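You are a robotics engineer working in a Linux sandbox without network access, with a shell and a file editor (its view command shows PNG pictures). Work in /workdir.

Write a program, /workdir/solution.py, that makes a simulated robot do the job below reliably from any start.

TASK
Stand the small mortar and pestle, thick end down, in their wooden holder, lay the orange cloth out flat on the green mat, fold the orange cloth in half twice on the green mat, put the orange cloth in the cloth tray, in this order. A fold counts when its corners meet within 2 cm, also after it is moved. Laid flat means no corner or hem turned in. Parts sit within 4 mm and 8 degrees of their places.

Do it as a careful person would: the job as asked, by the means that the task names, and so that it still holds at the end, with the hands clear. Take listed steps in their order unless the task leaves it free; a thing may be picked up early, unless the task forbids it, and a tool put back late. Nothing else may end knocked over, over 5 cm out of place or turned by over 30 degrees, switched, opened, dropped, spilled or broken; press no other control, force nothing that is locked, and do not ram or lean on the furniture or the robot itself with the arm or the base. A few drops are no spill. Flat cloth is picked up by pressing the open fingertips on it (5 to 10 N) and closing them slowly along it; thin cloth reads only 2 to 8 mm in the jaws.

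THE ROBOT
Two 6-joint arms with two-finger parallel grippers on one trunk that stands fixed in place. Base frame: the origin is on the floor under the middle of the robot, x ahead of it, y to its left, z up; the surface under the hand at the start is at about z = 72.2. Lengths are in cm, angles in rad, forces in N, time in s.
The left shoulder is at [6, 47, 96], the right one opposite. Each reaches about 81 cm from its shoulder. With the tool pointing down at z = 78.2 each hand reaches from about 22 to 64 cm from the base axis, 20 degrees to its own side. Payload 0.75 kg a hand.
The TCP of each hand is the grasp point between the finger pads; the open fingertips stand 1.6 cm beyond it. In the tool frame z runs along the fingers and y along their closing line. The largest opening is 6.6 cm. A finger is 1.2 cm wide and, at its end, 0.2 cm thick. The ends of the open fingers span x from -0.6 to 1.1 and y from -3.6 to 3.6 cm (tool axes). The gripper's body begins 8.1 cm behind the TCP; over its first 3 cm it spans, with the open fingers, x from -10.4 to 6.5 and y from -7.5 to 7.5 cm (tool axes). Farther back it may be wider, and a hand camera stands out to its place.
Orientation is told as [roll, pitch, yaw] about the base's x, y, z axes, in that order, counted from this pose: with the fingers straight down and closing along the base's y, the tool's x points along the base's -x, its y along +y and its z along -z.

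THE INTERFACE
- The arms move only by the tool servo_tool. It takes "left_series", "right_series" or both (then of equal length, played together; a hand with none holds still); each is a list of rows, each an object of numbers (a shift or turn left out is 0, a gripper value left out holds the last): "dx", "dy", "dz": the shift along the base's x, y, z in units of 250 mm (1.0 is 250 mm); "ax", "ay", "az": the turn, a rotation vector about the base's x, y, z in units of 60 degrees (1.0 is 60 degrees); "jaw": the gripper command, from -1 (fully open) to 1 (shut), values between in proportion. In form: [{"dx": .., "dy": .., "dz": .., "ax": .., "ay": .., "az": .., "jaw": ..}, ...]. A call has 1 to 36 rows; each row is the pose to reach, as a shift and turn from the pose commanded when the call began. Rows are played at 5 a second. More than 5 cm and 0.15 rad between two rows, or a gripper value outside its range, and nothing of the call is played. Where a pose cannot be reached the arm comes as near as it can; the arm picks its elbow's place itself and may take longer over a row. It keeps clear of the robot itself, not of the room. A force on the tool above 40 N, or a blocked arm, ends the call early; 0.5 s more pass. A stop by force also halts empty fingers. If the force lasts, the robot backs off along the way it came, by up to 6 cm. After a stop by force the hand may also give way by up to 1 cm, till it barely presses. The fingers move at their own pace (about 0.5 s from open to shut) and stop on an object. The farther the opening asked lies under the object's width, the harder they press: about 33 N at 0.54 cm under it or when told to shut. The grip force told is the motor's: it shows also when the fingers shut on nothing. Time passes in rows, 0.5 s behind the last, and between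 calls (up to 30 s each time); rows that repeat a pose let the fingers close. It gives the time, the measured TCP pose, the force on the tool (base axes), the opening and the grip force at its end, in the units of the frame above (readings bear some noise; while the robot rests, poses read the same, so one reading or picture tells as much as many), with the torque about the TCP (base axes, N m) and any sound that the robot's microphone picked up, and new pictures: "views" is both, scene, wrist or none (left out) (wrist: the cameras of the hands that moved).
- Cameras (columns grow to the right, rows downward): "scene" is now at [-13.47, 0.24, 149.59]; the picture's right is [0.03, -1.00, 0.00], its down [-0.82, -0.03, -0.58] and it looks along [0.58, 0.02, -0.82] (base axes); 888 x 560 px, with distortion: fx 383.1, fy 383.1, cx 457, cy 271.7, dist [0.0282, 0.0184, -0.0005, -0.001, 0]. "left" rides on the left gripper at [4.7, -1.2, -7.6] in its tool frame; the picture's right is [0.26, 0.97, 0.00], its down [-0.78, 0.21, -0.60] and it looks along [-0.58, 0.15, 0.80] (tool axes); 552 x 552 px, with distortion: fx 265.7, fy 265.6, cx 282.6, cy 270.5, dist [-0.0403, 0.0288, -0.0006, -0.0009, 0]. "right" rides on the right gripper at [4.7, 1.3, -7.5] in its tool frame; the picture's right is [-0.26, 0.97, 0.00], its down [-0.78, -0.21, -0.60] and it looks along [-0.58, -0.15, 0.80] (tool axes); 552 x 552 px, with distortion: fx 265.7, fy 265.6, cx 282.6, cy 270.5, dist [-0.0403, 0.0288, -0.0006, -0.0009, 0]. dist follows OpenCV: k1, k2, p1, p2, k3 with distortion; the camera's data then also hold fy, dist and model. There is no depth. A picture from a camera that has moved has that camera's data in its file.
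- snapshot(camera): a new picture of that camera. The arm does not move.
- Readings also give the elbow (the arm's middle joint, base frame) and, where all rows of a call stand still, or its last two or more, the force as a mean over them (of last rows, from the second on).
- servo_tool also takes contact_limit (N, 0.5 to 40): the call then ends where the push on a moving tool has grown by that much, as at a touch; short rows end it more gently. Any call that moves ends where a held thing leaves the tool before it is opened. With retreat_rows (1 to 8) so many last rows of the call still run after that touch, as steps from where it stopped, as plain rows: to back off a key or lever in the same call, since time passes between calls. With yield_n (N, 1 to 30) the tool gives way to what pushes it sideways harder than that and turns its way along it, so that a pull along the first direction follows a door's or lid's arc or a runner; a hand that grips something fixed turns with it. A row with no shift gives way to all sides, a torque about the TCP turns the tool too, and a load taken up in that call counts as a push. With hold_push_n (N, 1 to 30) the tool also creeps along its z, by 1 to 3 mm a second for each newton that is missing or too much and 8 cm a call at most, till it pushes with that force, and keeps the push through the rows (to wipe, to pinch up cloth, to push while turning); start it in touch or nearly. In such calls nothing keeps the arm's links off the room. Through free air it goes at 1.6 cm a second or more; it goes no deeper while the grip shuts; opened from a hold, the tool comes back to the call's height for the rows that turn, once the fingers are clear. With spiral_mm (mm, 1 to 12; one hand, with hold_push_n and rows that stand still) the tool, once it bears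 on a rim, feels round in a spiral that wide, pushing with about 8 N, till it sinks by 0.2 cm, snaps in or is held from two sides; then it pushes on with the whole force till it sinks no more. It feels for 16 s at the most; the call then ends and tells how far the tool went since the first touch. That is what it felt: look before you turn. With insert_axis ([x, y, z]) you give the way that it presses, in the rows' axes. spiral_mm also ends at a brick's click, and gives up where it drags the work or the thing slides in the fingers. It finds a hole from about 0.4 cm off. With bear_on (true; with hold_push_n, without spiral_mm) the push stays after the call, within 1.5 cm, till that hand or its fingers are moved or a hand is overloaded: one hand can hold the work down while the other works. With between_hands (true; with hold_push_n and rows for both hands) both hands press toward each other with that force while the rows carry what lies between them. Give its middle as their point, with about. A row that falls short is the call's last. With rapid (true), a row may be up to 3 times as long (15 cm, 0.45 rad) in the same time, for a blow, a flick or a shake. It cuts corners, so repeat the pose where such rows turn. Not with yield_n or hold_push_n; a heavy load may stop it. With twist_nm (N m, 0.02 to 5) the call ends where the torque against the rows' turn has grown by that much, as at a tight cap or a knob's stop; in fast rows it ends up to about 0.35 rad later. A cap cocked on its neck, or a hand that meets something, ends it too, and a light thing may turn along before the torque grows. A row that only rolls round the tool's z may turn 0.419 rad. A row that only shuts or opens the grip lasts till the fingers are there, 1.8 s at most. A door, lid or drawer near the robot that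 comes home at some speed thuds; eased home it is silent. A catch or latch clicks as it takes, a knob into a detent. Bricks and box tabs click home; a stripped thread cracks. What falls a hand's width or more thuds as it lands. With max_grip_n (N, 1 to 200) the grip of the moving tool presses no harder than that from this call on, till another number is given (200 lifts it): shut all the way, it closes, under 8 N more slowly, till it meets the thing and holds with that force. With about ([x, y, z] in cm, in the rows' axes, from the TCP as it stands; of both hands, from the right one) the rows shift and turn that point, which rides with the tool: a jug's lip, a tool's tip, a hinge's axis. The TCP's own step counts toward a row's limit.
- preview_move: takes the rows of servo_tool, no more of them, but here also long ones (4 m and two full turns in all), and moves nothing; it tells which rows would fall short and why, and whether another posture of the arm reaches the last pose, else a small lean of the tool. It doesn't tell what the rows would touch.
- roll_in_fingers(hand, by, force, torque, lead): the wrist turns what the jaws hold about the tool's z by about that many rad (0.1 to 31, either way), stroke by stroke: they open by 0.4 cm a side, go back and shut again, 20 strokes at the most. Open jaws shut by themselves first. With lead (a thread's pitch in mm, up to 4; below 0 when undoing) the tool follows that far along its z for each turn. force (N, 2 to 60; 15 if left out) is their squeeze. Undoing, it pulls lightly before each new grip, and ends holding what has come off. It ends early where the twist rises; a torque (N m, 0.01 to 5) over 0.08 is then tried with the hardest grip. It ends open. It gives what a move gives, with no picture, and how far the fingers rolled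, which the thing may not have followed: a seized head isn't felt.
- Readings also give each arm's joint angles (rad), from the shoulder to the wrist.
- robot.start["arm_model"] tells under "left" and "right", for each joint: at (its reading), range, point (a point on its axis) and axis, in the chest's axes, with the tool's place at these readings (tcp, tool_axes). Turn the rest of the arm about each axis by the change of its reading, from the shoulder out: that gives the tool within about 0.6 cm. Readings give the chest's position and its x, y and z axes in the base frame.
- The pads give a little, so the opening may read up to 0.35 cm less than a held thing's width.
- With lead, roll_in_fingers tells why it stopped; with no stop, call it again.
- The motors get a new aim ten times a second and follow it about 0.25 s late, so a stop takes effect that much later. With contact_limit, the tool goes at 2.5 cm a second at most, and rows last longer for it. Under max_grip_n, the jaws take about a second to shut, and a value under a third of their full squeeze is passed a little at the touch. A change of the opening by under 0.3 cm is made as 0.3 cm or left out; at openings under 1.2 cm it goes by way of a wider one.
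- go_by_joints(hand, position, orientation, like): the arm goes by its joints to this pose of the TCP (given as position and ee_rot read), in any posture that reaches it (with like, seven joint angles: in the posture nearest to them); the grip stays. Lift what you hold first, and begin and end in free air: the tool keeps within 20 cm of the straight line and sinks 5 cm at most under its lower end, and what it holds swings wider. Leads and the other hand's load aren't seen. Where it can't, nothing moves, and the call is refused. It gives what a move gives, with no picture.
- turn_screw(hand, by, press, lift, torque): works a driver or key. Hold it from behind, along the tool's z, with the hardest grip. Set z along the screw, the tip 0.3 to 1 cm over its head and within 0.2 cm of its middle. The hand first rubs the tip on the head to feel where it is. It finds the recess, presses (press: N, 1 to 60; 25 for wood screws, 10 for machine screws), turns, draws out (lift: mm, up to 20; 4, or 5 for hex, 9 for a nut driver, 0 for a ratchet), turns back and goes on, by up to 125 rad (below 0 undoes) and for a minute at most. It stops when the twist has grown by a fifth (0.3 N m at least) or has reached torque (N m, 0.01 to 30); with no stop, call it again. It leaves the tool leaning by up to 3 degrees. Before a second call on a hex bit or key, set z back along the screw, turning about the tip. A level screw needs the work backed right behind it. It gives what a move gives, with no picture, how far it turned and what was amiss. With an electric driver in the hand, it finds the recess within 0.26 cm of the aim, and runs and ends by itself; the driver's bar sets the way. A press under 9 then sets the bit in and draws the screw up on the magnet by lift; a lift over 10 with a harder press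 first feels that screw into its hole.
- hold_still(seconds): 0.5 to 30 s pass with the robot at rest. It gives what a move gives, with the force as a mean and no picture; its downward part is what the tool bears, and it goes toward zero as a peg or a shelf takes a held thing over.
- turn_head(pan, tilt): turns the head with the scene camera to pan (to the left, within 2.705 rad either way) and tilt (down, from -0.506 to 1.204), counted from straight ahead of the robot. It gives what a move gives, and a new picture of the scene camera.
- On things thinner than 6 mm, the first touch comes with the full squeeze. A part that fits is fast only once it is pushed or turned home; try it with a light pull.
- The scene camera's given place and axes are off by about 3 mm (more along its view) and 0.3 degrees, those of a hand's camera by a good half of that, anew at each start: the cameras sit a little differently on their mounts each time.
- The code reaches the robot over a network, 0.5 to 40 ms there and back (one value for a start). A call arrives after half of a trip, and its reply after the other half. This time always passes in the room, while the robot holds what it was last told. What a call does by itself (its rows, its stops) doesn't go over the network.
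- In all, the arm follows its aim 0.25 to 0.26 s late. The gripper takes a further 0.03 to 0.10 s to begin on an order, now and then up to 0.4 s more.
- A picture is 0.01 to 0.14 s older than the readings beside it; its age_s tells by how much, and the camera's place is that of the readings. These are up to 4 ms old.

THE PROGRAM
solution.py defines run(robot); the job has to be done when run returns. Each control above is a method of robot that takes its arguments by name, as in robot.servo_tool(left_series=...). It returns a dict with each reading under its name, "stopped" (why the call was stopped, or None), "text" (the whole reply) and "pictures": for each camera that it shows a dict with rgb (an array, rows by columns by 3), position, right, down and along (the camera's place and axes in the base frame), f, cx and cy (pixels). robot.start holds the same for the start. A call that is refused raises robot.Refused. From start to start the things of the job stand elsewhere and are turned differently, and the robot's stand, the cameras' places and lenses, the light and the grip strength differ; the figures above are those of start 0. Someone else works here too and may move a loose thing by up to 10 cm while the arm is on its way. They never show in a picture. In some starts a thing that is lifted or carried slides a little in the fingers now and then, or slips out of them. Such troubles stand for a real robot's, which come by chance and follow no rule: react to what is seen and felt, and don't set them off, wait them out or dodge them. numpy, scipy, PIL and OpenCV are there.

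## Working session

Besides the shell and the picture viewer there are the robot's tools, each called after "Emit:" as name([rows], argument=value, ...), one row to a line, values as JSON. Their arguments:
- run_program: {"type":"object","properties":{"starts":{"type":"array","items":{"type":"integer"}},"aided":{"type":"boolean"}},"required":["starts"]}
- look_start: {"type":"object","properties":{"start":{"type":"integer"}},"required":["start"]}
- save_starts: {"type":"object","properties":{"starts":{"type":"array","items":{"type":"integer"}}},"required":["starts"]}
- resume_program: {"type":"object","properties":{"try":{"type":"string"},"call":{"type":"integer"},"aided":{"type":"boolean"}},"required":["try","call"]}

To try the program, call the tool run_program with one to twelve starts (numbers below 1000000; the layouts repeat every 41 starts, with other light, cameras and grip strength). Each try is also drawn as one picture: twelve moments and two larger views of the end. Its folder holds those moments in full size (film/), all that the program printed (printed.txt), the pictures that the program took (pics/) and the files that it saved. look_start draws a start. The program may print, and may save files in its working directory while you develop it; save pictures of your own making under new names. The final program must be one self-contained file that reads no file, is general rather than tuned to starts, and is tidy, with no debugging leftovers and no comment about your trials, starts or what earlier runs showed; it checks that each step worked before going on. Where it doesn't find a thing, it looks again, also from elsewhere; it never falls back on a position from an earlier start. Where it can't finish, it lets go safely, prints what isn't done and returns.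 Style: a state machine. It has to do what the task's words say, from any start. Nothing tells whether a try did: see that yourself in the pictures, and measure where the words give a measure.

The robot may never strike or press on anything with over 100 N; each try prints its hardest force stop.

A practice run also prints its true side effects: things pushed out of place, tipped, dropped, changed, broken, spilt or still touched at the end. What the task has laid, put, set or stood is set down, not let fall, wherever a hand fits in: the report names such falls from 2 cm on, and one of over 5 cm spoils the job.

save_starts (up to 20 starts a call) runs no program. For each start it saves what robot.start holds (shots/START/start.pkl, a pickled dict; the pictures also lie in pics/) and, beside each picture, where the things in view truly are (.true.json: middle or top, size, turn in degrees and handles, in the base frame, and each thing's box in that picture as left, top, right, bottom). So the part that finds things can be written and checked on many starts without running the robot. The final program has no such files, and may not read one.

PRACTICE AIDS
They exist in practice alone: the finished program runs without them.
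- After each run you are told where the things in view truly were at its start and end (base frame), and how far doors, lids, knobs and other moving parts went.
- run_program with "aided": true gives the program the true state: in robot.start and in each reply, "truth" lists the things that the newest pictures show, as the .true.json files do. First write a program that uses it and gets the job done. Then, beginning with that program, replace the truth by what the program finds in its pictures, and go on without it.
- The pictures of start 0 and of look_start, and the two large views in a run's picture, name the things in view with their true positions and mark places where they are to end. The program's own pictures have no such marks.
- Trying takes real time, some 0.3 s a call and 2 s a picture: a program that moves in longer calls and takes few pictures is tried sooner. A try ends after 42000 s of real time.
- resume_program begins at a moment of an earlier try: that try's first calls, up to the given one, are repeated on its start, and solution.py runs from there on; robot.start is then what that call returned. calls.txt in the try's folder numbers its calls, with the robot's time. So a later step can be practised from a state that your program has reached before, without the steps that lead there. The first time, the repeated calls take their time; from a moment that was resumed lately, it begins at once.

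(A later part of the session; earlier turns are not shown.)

```bash
cd /workdir && wc -l src/*.py && ls runs | tail -5
```

```text
   407 src/10_core.py
   217 src/20_mat.py
   103 src/30_bench.py
   239 src/40_pieces.py
   148 src/45_stand.py
   203 src/50_cloth.py
   338 src/60_handle.py
   582 src/80_job.py
  2237 total
098_start226
098_start227
098_start228
099_start217
100_start217
```

```bash
cd /workdir && cat src/80_job.py
```

```text
# ---------------------------------------------------------------- the job

CALIBRATION_STATIONS = (((28, 2, 100, 0.1, 0.0), (30, 30, 99, -0.7, 0.0)),
                        ((40, 6, 98, -1.7, 0.0), (44, 32, 88, -1.9, 0.0)),
                        ((30, 0, 88, -0.2, 0.3), (28, 30, 87, -0.6, 0.25)))
SEARCH_STATIONS = np.array([(x, y) for y in (37, 12, -12, -37) for x in (-13, -1, 10)], float)
HEAP_TOP = 80.0
NEARLY_OPEN = 0.86
LAYING_REACH = 67.5
CREASE_X = 26.0
FOLD_INSET = 1.6
STRIP_GAP = 1.55
PACKET_GAP = 1.55
ALLOWED_GAP = 2.0
MOST_TROUBLES = 14
MOST_STATES = 400


class Job:
    """The state machine: each state is a method that returns the next state, or None at the end."""

    def __init__(self, robot):
        self.rig = Rig(robot)
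        self.bench = None
        self.dice = np.random.default_rng(1)
        self.troubles = []
        self.places, self.taken_from = {}, None
        self.outline, self.shade, self.open_share = None, None, 0.0
        self.laid_along, self.pinches = np.zeros(2), None
        self.spread_from, self.smoothed, self.slid, self.rounds = [], [], 0, 0
        self.covered_corners, self.packet_gap, self.refolds = {}, None, 0
        self.nudges, self.in_tray = 0, False

    @property
    def unseated(self):
        return [piece for piece in PIECES if not self.bench or piece not in self.bench.seated]

    @property
    def tucks(self):
        return tucks_of(self.outline, self.shade, 0.21 + 0.02 * max(0, self.rounds - 9))

    @property
    def turned_in(self):
        return sum(depth for _, _, depth in self.tucks)

    # ------------------------------------------------------------ getting ready

    def set_up(self):
        """Finds the mat and calibrates both arms on it."""
        rig = self.rig
        rig.scene_shift = np.zeros(3)
        withdraw(rig)
        for pan, tilt in ((0.05, 0.85), (0.15, 0.95), (-0.05, 0.75)):
            rig.robot.turn_head(pan=pan, tilt=tilt)
            mat = find_mat(rig.look("scene"))
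            if mat is not None:
                break
        else:
            raise Trouble("the mat is not in sight")
        calibration = Calibration(rig, mat)
        for hands in (HANDS, HANDS[::-1]):
            for stations in CALIBRATION_STATIONS:
                goals = {}
                for hand, (x, y, z, yaw, lean) in zip(hands, stations):
                    xy = x, mat[1] / 2 + y * SIDE[hand]
                    goals[hand] = pose(xy, z, yaw * SIDE[hand], lean * rig.arms[hand].outward(xy))
                travel(rig, goals)
                rig.wait(0.5)
                for hand in HANDS:
                    calibration.add(hand, rig.look(hand))
        if calibration.fit() > 1.0:
            raise Trouble("the hands' pictures of the mat do not agree")
        self.bench = Bench(calibration.mat)
        return self.survey

    def seek(self, name, finder, asides):
        """Looks for a thing with the head, and failing that with the hands; returns the find and its picture."""
        rig = self.rig
        withdraw(rig)
        for station in [None, *product(asides, (-10, 0, 8))]:
            camera = "scene" if station is None else "left" if station[0] > 0 else "right"
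            if station:
                withdraw(rig, [OTHER[camera]])
                travel(rig, {camera: pose(self.bench.mat[:2] + station[::-1], 96, -0.26 * SIDE[camera])})
            view = rig.look(camera)
            found = finder(view, self.bench)
            if found is not None:
                return found, view
        raise Trouble(f"the {name} is not in sight")

    def find_fixture(self, name, finder, half, top):
        self.bench.boxes[name] = (*self.seek(name, finder, [-30])[0], half, top)

    def see_cloth(self, z=MAT_Z + 0.2):
        self.outline, view = self.seek("cloth", partial(cloth_outline, z=z), [36, 5, -30])
        self.shade = shading(view, self.outline)
        self.open_share = area_of(self.outline) / CLOTH_SIDE ** 2
        return self.outline

    def survey(self):
        """Notes where the holder, the tray and the cloth are."""
        if PESTLE in self.unseated:
            self.find_fixture("holder", find_holder, HOLDER_HALF, HOLDER_TOP)
        if not self.in_tray:
            self.find_fixture("tray", find_tray, TRAY_HALF, TRAY_RIM)
        middle, size, angle = cv2.minAreaRect(self.see_cloth().astype(np.float32))
        self.bench.boxes["cloth"] = (middle, np.radians(angle), np.divide(size, 2), HEAP_TOP)
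        return self.find_piece

    # ------------------------------------------------------------ standing the mortar and the pestle

    def note(self, piece, foot, axis):
        self.places[piece] = foot, axis
        self.bench.boxes[piece.name] = piece.box(foot, axis)

    def locate(self, piece):
        """Looks for a piece where it was last, then all over the table, till it has been seen from close by."""
        last = [self.bench.boxes[piece.name][0]] if piece in self.places else []
        for least_score, xy in product((0.42, 0.3), last + list(self.bench.mat[:2] + SEARCH_STATIONS)):
            for _ in range(3):
                found = spot_pieces(views_round(self.rig, xy), self.bench, xy, least_score)
                for each in found.keys() & self.unseated:
                    self.note(each, *found[each])
                if piece not in found:
                    break
                looked_at, xy = xy, self.bench.boxes[piece.name][0]
                if norm(xy - looked_at) < 3.5:
                    return found[piece]
        raise Trouble(f"the {piece.name} is not in sight")

    def find_piece(self):
        """Finds the next piece, and the other one so that the fingers can keep clear of it."""
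        if not self.unseated:
            return self.check_tray if self.in_tray else self.judge_cloth
        for other in self.unseated[1:]:
            if other not in self.places:
                self.locate(other)
        foot, axis = self.locate(self.unseated[0])
        handy = axis[2] > 0.99 and foot[1] < RELAY[1] + 5 and not self.bench.covers("holder", foot, 1)
        return self.seat_piece if handy else self.relay_piece

    def take_piece(self, hand, foot, axis):
        """Picks the next piece up and brings it above a place; returns the pose for putting it there, or None."""
        rig, bench, piece = self.rig, self.bench, self.unseated[0]
        withdraw(rig, [OTHER[hand]])
        ends = plan_transfer(rig, bench, hand, piece, self.places[piece], (foot, axis))
        if ends is None:
            return None
        pick, put = ends
        put[:3] += tool_axes(put) @ pick_up(rig, bench, hand, piece, self.places[piece], pick)
        self.taken_from = hand, pick, self.places[piece]
        try:
            convey(rig, bench, hand, piece, put, put[2] - bench.floor(foot))
        finally:
            self.note(piece, foot + (rig.arms[hand].measured() - put)[:3] * (1, 1, 0), axis)
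        return put

    def relay_piece(self):
        """Stands the piece on the mat between the hands; a fallen pestle may have to be turned there first."""
        piece = self.unseated[0]
        relay = max((RELAY + (ahead, 0, 0) for ahead in (0, 7, -3)),
                    key=lambda spot: min(7, *(self.bench.gap(other.name, spot) for other in PIECES if other is not piece)))
        hands = sorted(HANDS, key=lambda hand: -SIDE[hand] * self.places[piece][0][1])
        turned_places = [(relay + piece.radius * UP - 2 * axis, axis) for axis in (LYING[-2], LYING[2])]
        for (foot, axis), hand in product([(relay, UP)] + turned_places * (piece is PESTLE), hands):
            put = self.take_piece(hand, foot, axis)
            if put is not None:
                set_down(self.rig, hand, put, 0.0)
                let_go(self.rig, hand, piece.opening)
                return self.find_piece
        if piece is PESTLE:
            raise Trouble("no hand can take the pestle where it is")
        drag_mortar(self.rig, self.bench, hands[0], self.places[piece][0])
        return self.find_piece

    def see_seat(self, piece, reach):
        """Where the right hand's camera sees a seat, or None if it isn't near where it should be."""
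        score, seen = find_circle(self.rig.look("right"), self.bench.seat(piece), reach, self.bench.circle_at(piece))
        return seen if score > 0.4 + 0.15 * reach else None

    def seat_piece(self):
        rig, bench, piece = self.rig, self.bench, self.unseated[0]
        travel(rig, {"right": lookout("right", bench.seat(piece))})
        seen = self.see_seat(piece, 2.0)
        if seen is None:
            return self.survey
        bench.seat_seen(piece, seen)
        put = self.take_piece("right", bench.seat(piece), UP)
        if put is None:
            return self.relay_piece
        rim = piece.seat_circle[1]
        in_place = self.see_seat(PESTLE if piece is MORTAR else MORTAR, 0.6) is not None
        if not in_place or set_down(rig, "right", put, rim) > max(rim - 0.5, 1.7):
            return self.put_back
        let_go(rig, "right", piece.opening)
        return self.check_seat

    def put_back(self):
        """Sets the held piece down where it was taken from."""
        (hand, pick, source), piece = self.taken_from, self.unseated[0]
        convey(self.rig, self.bench, hand, piece, pick, pick[2] - self.bench.floor(source[0]))
        self.note(piece, *source)
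        set_down(self.rig, hand, pick, 0.0)
        let_go(self.rig, hand, piece.opening)
        return self.find_piece

    def is_seated(self, piece):
        seen = seated_at(views_round(self.rig, self.bench.seat(piece)), self.bench, piece)
        if seen is not None:
            self.bench.seat_seen(piece, seen)
        return seen is not None

    def check_seat(self):
        piece = self.unseated[0]
        if self.is_seated(piece):
            self.bench.seated.add(piece)
        return self.find_piece

    # ------------------------------------------------------------ laying the cloth flat

    def lane(self):
        """The y on which the cloth is laid and folded: on the mat, and near the robot's middle."""
        return np.clip(0.0, self.bench.mat[1] - 2, self.bench.mat[1] + 2)

    def view_corner(self, corners, i):
        """A picture of one of the cloth's corners from straight above it."""
        hand = "left" if i > 1 else "right"
        inward = unit(unit(corners[[i - 1, i - 3]] - corners[i]).sum(0))
        above = pose(corners[i] + 2.1 * inward, MAT_Z + 7, np.clip(bearing(inward), -2.2, 2.2))
        withdraw(self.rig, [OTHER[hand]])
        travel(self.rig, {hand: above}, openings={hand: FULL_OPENING})
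        self.rig.wait(0.5)
        return self.rig.look(hand)

    def lies_flat(self):
        """Whether nothing is turned in; a corner that is still in doubt after smoothing is judged from close by."""
        corners, tucks = rectangle_of(self.outline), self.tucks
        doubtful = [i for place, _, depth in tucks for i in range(4) if depth < 2.2 and np.allclose(place, corners[i])]
        if len(doubtful) < len(tucks) or (doubtful and not self.smoothed):
            return False
        return not any(corner_turned_in(self.view_corner(corners, i), self.bench, corners, i) for i in doubtful)

    def judge_cloth(self):
        """Chooses the next step toward a flat cloth; one that brings no gain gives way to a more thorough one."""
        self.see_cloth()
        self.rounds += 1
        if self.open_share > NEARLY_OPEN:
            flat = self.lies_flat()
            withdraw(self.rig)
            if flat:
                return self.centre_on_mat
            if not self.smoothed or (len(self.smoothed) < 3 and self.turned_in < 0.85 * self.smoothed[-1]):
                return self.smooth
        stuck = len(self.spread_from) > 2 and self.open_share < min(NEARLY_OPEN, self.spread_from[-2] + 0.05)
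        return self.spread if self.laid_along.any() and len(self.spread_from) < 8 and not stuck else self.draw_out

    def draw_out(self):
        """Takes the cloth by the tip that is most likely one of its corners."""
        rig, bench, outline = self.rig, self.bench, self.outline
        angles, middle = inner_angles(outline), outline.mean(0)
        choices = []
        for i, way, hand in product(tips_of(outline), (1, -1), HANDS):
            along = unit(outline[(i + 16 * way) % len(outline)] - outline[i])
            pinch = Pinch(hand, outline[i], along, -way * left_of(along), 1, inset_at(angles[i]))
            if abs(pinch.closing(0.0)[3] + 0.6 * SIDE[hand]) < 2.4 and pinch.fits(rig, bench):
                trailing = norm(outline[i] - middle - 20 * self.laid_along)
                choices.append((4 * abs(angles[i] - 1.4) - trailing + 6 * abs(pinch.lean) + 25 * (hand == "right")
                                + self.dice.uniform(0, 2), pinch))
        if not choices:
            raise Trouble("no tip of the cloth is within reach")
        take_hems(rig, bench, [min(choices, key=lambda choice: choice[0])[1]])
        return self.lay_from_tip

    def lay_from_tip(self):
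        """Hangs the cloth from one hand and draws it out to the left across the mat, so that a corner trails."""
        rig = self.rig
        hand = next(hand for hand in HANDS if holds(rig, hand))
        now = rig.arms[hand].goal
        yaw, run = (-0.3, 45) if hand == "left" else (0.0, 24)
        way = left_of(heading(yaw))
        start = np.array([36.0, max(self.bench.mat[1] - 17, -13.0)])
        above = (now[:2] + start) / 2
        carry(rig, {hand: pose(0.6 * now[:2] + 0.4 * above, max(now[2], 95), yaw)})
        carry(rig, {hand: [pose(above, 114, yaw), pose(start, 114, yaw)]}, speed=18)
        carry(rig, {hand: [pose(start + gone * way, MAT_Z + 1.2 + left, yaw) for gone, left in laying_curve(run, 38)]})
        drop_hems(rig, [hand], way)
        self.laid_along, self.spread_from, self.smoothed = way, [], []
        return self.judge_cloth

    def sides_to_take(self):
        """Ends of the sides to hang the cloth from, the most promising first, and how far from them to take hold."""
        if self.open_share > NEARLY_OPEN:
            corners, tucks = rectangle_of(self.outline), self.tucks
            worst = max(tucks, key=lambda tuck: tuck[2])[0] if tucks else corners.mean(0)
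            insets = np.clip(1.2 - 1.4 * depth_inside(self.outline, corners), 1.9, 5.5)
            sides = [(0.1 * norm(corners[[i - 1, i]] - worst).min(), corners[[i - 1, i]], insets[[i - 1, i]])
                     for i in range(4)]
        else:
            sides = [(doubt + 2 * max(0.0, left_of(unit(ends[0] - ends[1])) @ self.laid_along - 0.4), ends, inset_at(angles))
                     for doubt, ends, angles in likely_hems(self.outline, self.shade)]
        sides.sort(key=lambda side: side[0] + 0.01 * side[1][:, 0].mean() + self.dice.uniform(0, 0.1))
        return [side[1:] for side in sides[:5]]

    def spread(self):
        """Takes the cloth by both ends of a side."""
        rig, bench = self.rig, self.bench
        for ends, insets in self.sides_to_take():
            plans = (side_pinches(rig, bench, ends, 1, insets + more) for more in product((0, 2.3), repeat=2))
            self.pinches = next(filter(None, plans), None)
            if self.pinches:
                self.spread_from.append(self.open_share)
                self.smoothed, self.slid = [], 0
                take_hems(rig, bench, self.pinches)
                return self.lay_from_side
            if self.slid < (self.open_share > 0.62) + (self.open_share > NEARLY_OPEN):
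                self.slid += 1
                middle, angle = self.outline.mean(0), wrap(-np.pi / 2 - bearing(ends[1] - ends[0]))
                goal = (NEAR_HEM_X + 1, self.lane()) - turned(ends.mean(0) - middle, angle)
                slide(rig, bench, self.outline, middle, goal, angle)
                self.see_cloth()
                self.laid_along = turned(self.laid_along, angle)
                return self.spread
        return self.draw_out

    def lay_from_side(self):
        """Hangs the cloth from both hands and lays it ahead on the mat; one that turns out short is laid nearer."""
        rig, bench, pinches = self.rig, self.bench, self.pinches
        angle = squaring(pinches)
        middle = (pinches[0].spot + pinches[1].spot) / 2
        forward = np.sign(turned(pinches[0].out, angle)[0])

        def through(stations):
            return {pinch.hand: [pinch.posed(xy + turned(pinch.spot - middle, share * angle), z, lean * forward, share * angle)
                                 for xy, z, lean, share in stations] for pinch in pinches}

        def laying(end_x):
            return [(start + (gone, 0), MAT_Z + 1.1 + left, 0.008 * gone, 1) for gone, left in laying_curve(end_x - start[0], 30.5)]

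        half_width = norm(pinches[1].spot - middle)
        lane = max(np.clip(-12, bench.mat[1] - 15, bench.mat[1] - 11) + half_width, min(0.0, 9 - half_width))
        centre = np.array([36.0, lane])
        start = np.array([max(21.0, bench.mat[0] - MAT_HALF[0] + 1), lane])
        end_x = min(bench.mat[0] + MAT_HALF[0], NEAR_HEM_X + CLOTH_SIDE) - OVERHANG - 0.5
        end_x = min(end_x, 6 + np.sqrt(LAYING_REACH ** 2 - (47 + abs(lane) - half_width) ** 2) - BITE - 1.4)
        carry(rig, through([(middle + share * (centre - middle), 80 + 26 * share ** 0.7, 0, share)
                            for share in (0.1, 0.4, 0.7, 1.0)] + [(start, 104, 0, 1)]))
        carry(rig, through(laying(end_x)))
        outline = cloth_outline(rig.look("scene"), bench)
        spare = 0.0 if outline is None else min(outline[:, 0].min() - NEAR_HEM_X - 1, 14.0)
        if spare > 3:
            carry(rig, through(laying(end_x)[::-2]), speed=18)
            carry(rig, through(laying(end_x - spare)))
        drop_hems(rig, HANDS, AHEAD)
        self.laid_along = AHEAD
        return self.judge_cloth

    def smooth(self):
        """Strokes the corners and hems that are turned in outward, with the cloth where the hands have room."""
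        self.smoothed.append(self.turned_in)
        self.line_up(1.2)
        for end, way, depth in self.tucks:
            behind = max(2 * depth + 2.0, 6.0)
            for back in np.linspace(behind, 6.0, 1 + int(np.ceil((behind - 6.4) / 3.5))):
                iron(self.rig, self.bench, end - back * way, way, 1)
        return self.judge_cloth

    def line_up(self, leeway):
        """Slides the flat or once folded cloth till it runs ahead from a near side where the hands have room."""
        for more in (0.0, 0.0, 0.3, 0.7):
            corners = rectangle_of(self.outline)
            middle, lengths, angle = corners.mean(0), side_lengths(corners), -bearing(forward_of(corners))
            if lengths[0] < 0.7 * lengths[1]:
                angle += np.pi / 2
            near, nearer, lane = NEAR_HEM_X, 0.9, self.lane()
            if lengths.min() < 0.7 * lengths.max():
                near, nearer, lane = NEAR_END_X + np.clip(self.bench.mat[0] - 38, 0, 1), 0.5, 0.0
            if -nearer - more < corners[:, 0].min() - near < leeway + more and abs(angle) < 0.12 and abs(middle[1] - lane) < 3:
                return corners
            goal = np.array([near - turned(corners - middle, angle)[:, 0].min(), lane])
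            slide(self.rig, self.bench, self.outline, middle, goal + 0.4 * unit(goal - middle), angle)
            self.see_cloth()
        raise Trouble("the cloth does not slide into place")

    def centre_on_mat(self):
        """Makes sure that all of the flat cloth lies on the mat."""
        corners = rectangle_of(self.outline)
        if not self.bench.covers("mat", corners, -0.3).all():
            goal = np.array([self.bench.mat[0] + MAT_HALF[0] - CLOTH_SIDE / 2 - 1.5, self.lane()])
            middle = corners[1:3].mean(0) - forward_of(corners) * CLOTH_SIDE / 2
            slide(self.rig, self.bench, self.outline, middle, goal, -bearing(forward_of(corners)))
            self.see_cloth()
            return self.centre_on_mat
        return self.fold_once

    # ------------------------------------------------------------ folding the cloth

    def fold(self, pinches, ahead):
        """Draws the cloth in by its lifted near hem, and takes that over to the far hem."""
        rig, layers = self.rig, pinches[0].layers
        middle = (pinches[0].spot + pinches[1].spot) / 2
        back = middle[0] - CREASE_X
        creases = np.array([pinch.spot - (back + (pinch.spot - middle) @ ahead) * ahead for pinch in pinches])

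        def through(stations):
            paths = {pinch.hand: [] for pinch in pinches}
            for (pinch, crease), (gone, height, tilt) in product(zip(pinches, creases), stations):
                share = 1 - (pinch.overhang - OVERHANG) / np.hypot(gone, height)
                paths[pinch.hand].append(pinch.posed(crease + share * gone * ahead, MAT_Z + layers * LAYER + share * height, tilt))
            return paths

        carry(rig, through([(back, 10.0, 0.0), (-2.5 - layers, 18.0, -0.1), (0.0, 13.5, -0.15)]), speed=10)
        expected = [crease + pinch.tip - pinch.hem + CLOTH_SIDE / 2 * ahead for pinch, crease in zip(pinches, creases)]
        views = [rig.look(pinch.hand) for pinch in pinches]
        seen = [far_corner(view, self.bench, place, pinch.along, ahead) for view, place, pinch in zip(views, expected, pinches)]
        misses = np.array([tip - place for tip, place in zip(seen, expected) if tip is not None])
        if not len(misses):
            raise Trouble("the far corners are not in sight")
        aside = (misses[0] if layers > 1 else misses.mean(0)) @ left_of(ahead)
        creases += aside * left_of(ahead) + np.outer(misses @ ahead, ahead)
        carry(rig, through([(4.0, 10.2, 0.15), (9.4, 5.3, 0.6), (13.1 + 0.7 * layers, 1.8, 0.8)]), speed=10)
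        rig.settle(HANDS, 0.25)
        slip_out(rig, ahead)
        self.covered_corners = dict(zip((2, 1), seen))

    def fold_once(self):
        corners = self.line_up(4.0)
        pinches = side_pinches(self.rig, self.bench, corners[[3, 0]], 1, [FOLD_INSET] * 2)
        if pinches is None:
            raise Trouble("the near hem is out of reach")
        take_hems(self.rig, self.bench, pinches)
        gauge_holds(self.rig, self.bench, pinches, corners)
        self.fold(pinches, forward_of(corners))
        return self.check_strip

    def fold_again(self):
        corners = self.line_up(1.3)
        self.fold(take_both_layers(self.rig, self.bench, corners), forward_of(corners))
        return self.check_packet

    def fold_gap(self, layers):
        """Smooths the corners that a fold has brought together, and measures how far apart they lie."""
        corners = rectangle_of(self.see_cloth())
        for i in sorted(self.covered_corners)[layers - 1:]:
            way = turned(forward_of(corners), 0.6 if i == 2 else -0.6)
            iron(self.rig, self.bench, corners[i] - 7 * way, way, 2)
        corners = rectangle_of(self.see_cloth())
        if np.abs(side_lengths(corners) - [CLOTH_SIDE / 2, CLOTH_SIDE / layers] * 2).max() > 3:
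            return np.inf

        def ends(i):
            return layer_ends(self.view_corner(corners, i), self.bench, corners, i)

        if layers > 1:
            press_tip(self.rig, self.bench, ends(2)[-1], unit(corners[2] - corners[0]))
        return max(corner_gap(ends(i), covered) for i, covered in self.covered_corners.items())

    def start_over(self, laid_along):
        withdraw(self.rig)
        self.laid_along, self.packet_gap = laid_along, None
        self.spread_from, self.smoothed, self.slid, self.rounds = [], [], 0, 0

    def check_strip(self):
        """A first fold that leaves no margin for the second is opened again."""
        if self.fold_gap(1) < STRIP_GAP + 0.05 * self.refolds:
            withdraw(self.rig)
            return self.fold_again
        self.refolds += 1
        self.start_over(-AHEAD)
        return self.spread

    def check_packet(self):
        self.packet_gap = self.fold_gap(2)
        if self.packet_gap < PACKET_GAP + 0.03 * self.refolds:
            return self.put_in_tray
        self.refolds += 1
        self.start_over(heading(-0.75 * np.pi))
        return self.draw_out

    # ------------------------------------------------------------ putting the cloth away

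    def by_tray(self, ahead, aside):
        middle, yaw = self.bench.boxes["tray"][:2]
        return middle + turned(np.array([ahead, aside], float), yaw)

    def put_in_tray(self):
        """Turns the corner that all layers share toward the tray, and draws the packet over the rim by it."""
        rig, bench = self.rig, self.bench
        self.find_fixture("tray", find_tray, TRAY_HALF, TRAY_RIM)
        corners = rectangle_of(self.see_cloth())
        entry, way = self.by_tray(-3.5, TRAY_HALF[1]), heading(bench.boxes["tray"][1] - 1.15)
        twirl(rig, bench, corners.mean(0), entry - 15.5 * way, wrap(bearing(way) - bearing(corners[0] - corners[2])) + 0.1)
        withdraw(rig)
        tip = tip_near(rig.look("scene"), bench, entry - 4.5 * way)
        if tip is None:
            raise Trouble("the folded cloth did not turn")
        pinch = Pinch("right", tip, left_of(way), way, 3, 0.0)
        pinch.bite = 3.0
        take_hems(rig, bench, [pinch])
        stations = [(entry - 2.5 * way, TRAY_RIM + 1.5, 0.0), (entry + 2 * way, TRAY_RIM + 1.5, 0.0),
                    (self.by_tray(0.5, -2), TRAY_RIM + 1.5, 0.1), (self.by_tray(3.7, -5.0), TRAY_RIM + 1, 0.35),
                    (self.by_tray(7.2, -5.6), TRAY_FLOOR + 1.2, 0.45)]
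        carry(rig, {"right": [pinch.posed(xy, z, 0.0, angle) for xy, z, angle in stations]}, speed=8)
        rig.grip({"right": 2.0}, steps=2)
        travel(rig, {"right": raised(rig.arms["right"].goal, 5)}, speed=8)
        return self.check_tray

    def check_tray(self):
        """Makes sure that the cloth shows only through the tray's opening, and slides it off the rim if not."""
        outline = self.see_cloth(TRAY_RIM)
        self.in_tray = self.bench.covers("tray", outline, 0.4).all()
        if self.in_tray:
            return self.check_holder
        if self.nudges > 2 or not self.bench.covers("tray", outline.mean(0), -5):
            raise Trouble("the cloth did not come into the tray")
        self.nudges += 1
        twirl(self.rig, self.bench, self.see_cloth(TRAY_FLOOR + 1).mean(0), self.by_tray(0, 0), 0.0)
        return self.check_tray

    def check_holder(self):
        """Makes sure that both pieces still stand in their seats."""
        for piece in PIECES:
            if not any(self.is_seated(piece) for _ in range(2)):
                self.bench.seated.remove(piece)
        return self.survey if self.unseated else self.clear_hands

    # ------------------------------------------------------------ trouble, and the end

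    def keep_one_hold(self):
        """Opens the fingers, save those of the first hand that holds something; returns that hand."""
        holding = next((hand for hand in HANDS if holds(self.rig, hand)), None)
        self.rig.grip({hand: FULL_OPENING for hand in HANDS if hand != holding}, steps=4)
        return holding

    def clear_hands(self):
        holding = self.keep_one_hold()
        if holding:
            unload(self.rig, holding)
        withdraw(self.rig)

    def recover(self):
        """Lays down what the hands hold, and goes on from what the cameras show."""
        holding, failed = self.keep_one_hold(), self.troubles[-1][0]
        if holding and failed in (self.relay_piece, self.seat_piece):
            return self.put_back
        if holding and failed in (self.lay_from_side, self.fold_once, self.fold_again):
            withdraw(self.rig, [OTHER[holding]])
            return self.lay_from_tip
        self.clear_hands()
        if self.unseated:
            return self.survey if self.bench else self.set_up
        self.start_over(np.zeros(2))
        if [state for state, _ in self.troubles[-2:]] == [failed] * 2:
            self.see_cloth()
            return self.draw_out
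        return self.judge_cloth

    def step(self, state):
        try:
            return state()
        except (Trouble, self.rig.robot.Refused, *MISREADINGS) as trouble:
            self.troubles.append((state, str(trouble)))
            return self.recover

    def work(self):
        """Goes from state to state till the job is done; after too many states or troubles it only clears the hands."""
        state, count = self.set_up, 0
        while state and len(self.troubles) < MOST_TROUBLES + 3:
            count += 1
            state = self.step(state if count < MOST_STATES and len(self.troubles) < MOST_TROUBLES else self.clear_hands)

    def not_done(self):
        missing = [f"the {piece.name} does not stand in the holder" for piece in self.unseated]
        if self.packet_gap is None or self.packet_gap > ALLOWED_GAP:
            missing.append("the cloth is not folded twice with its corners together")
        return missing + ["the cloth is not in the tray"] * (not self.in_tray)


def run(robot):
    job = Job(robot)
    job.work()
    if job.not_done():
        print("Not done:", "; ".join(job.not_done()) + ".", *[f"Last trouble: {last}." for _, last in job.troubles[-1:]])
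```

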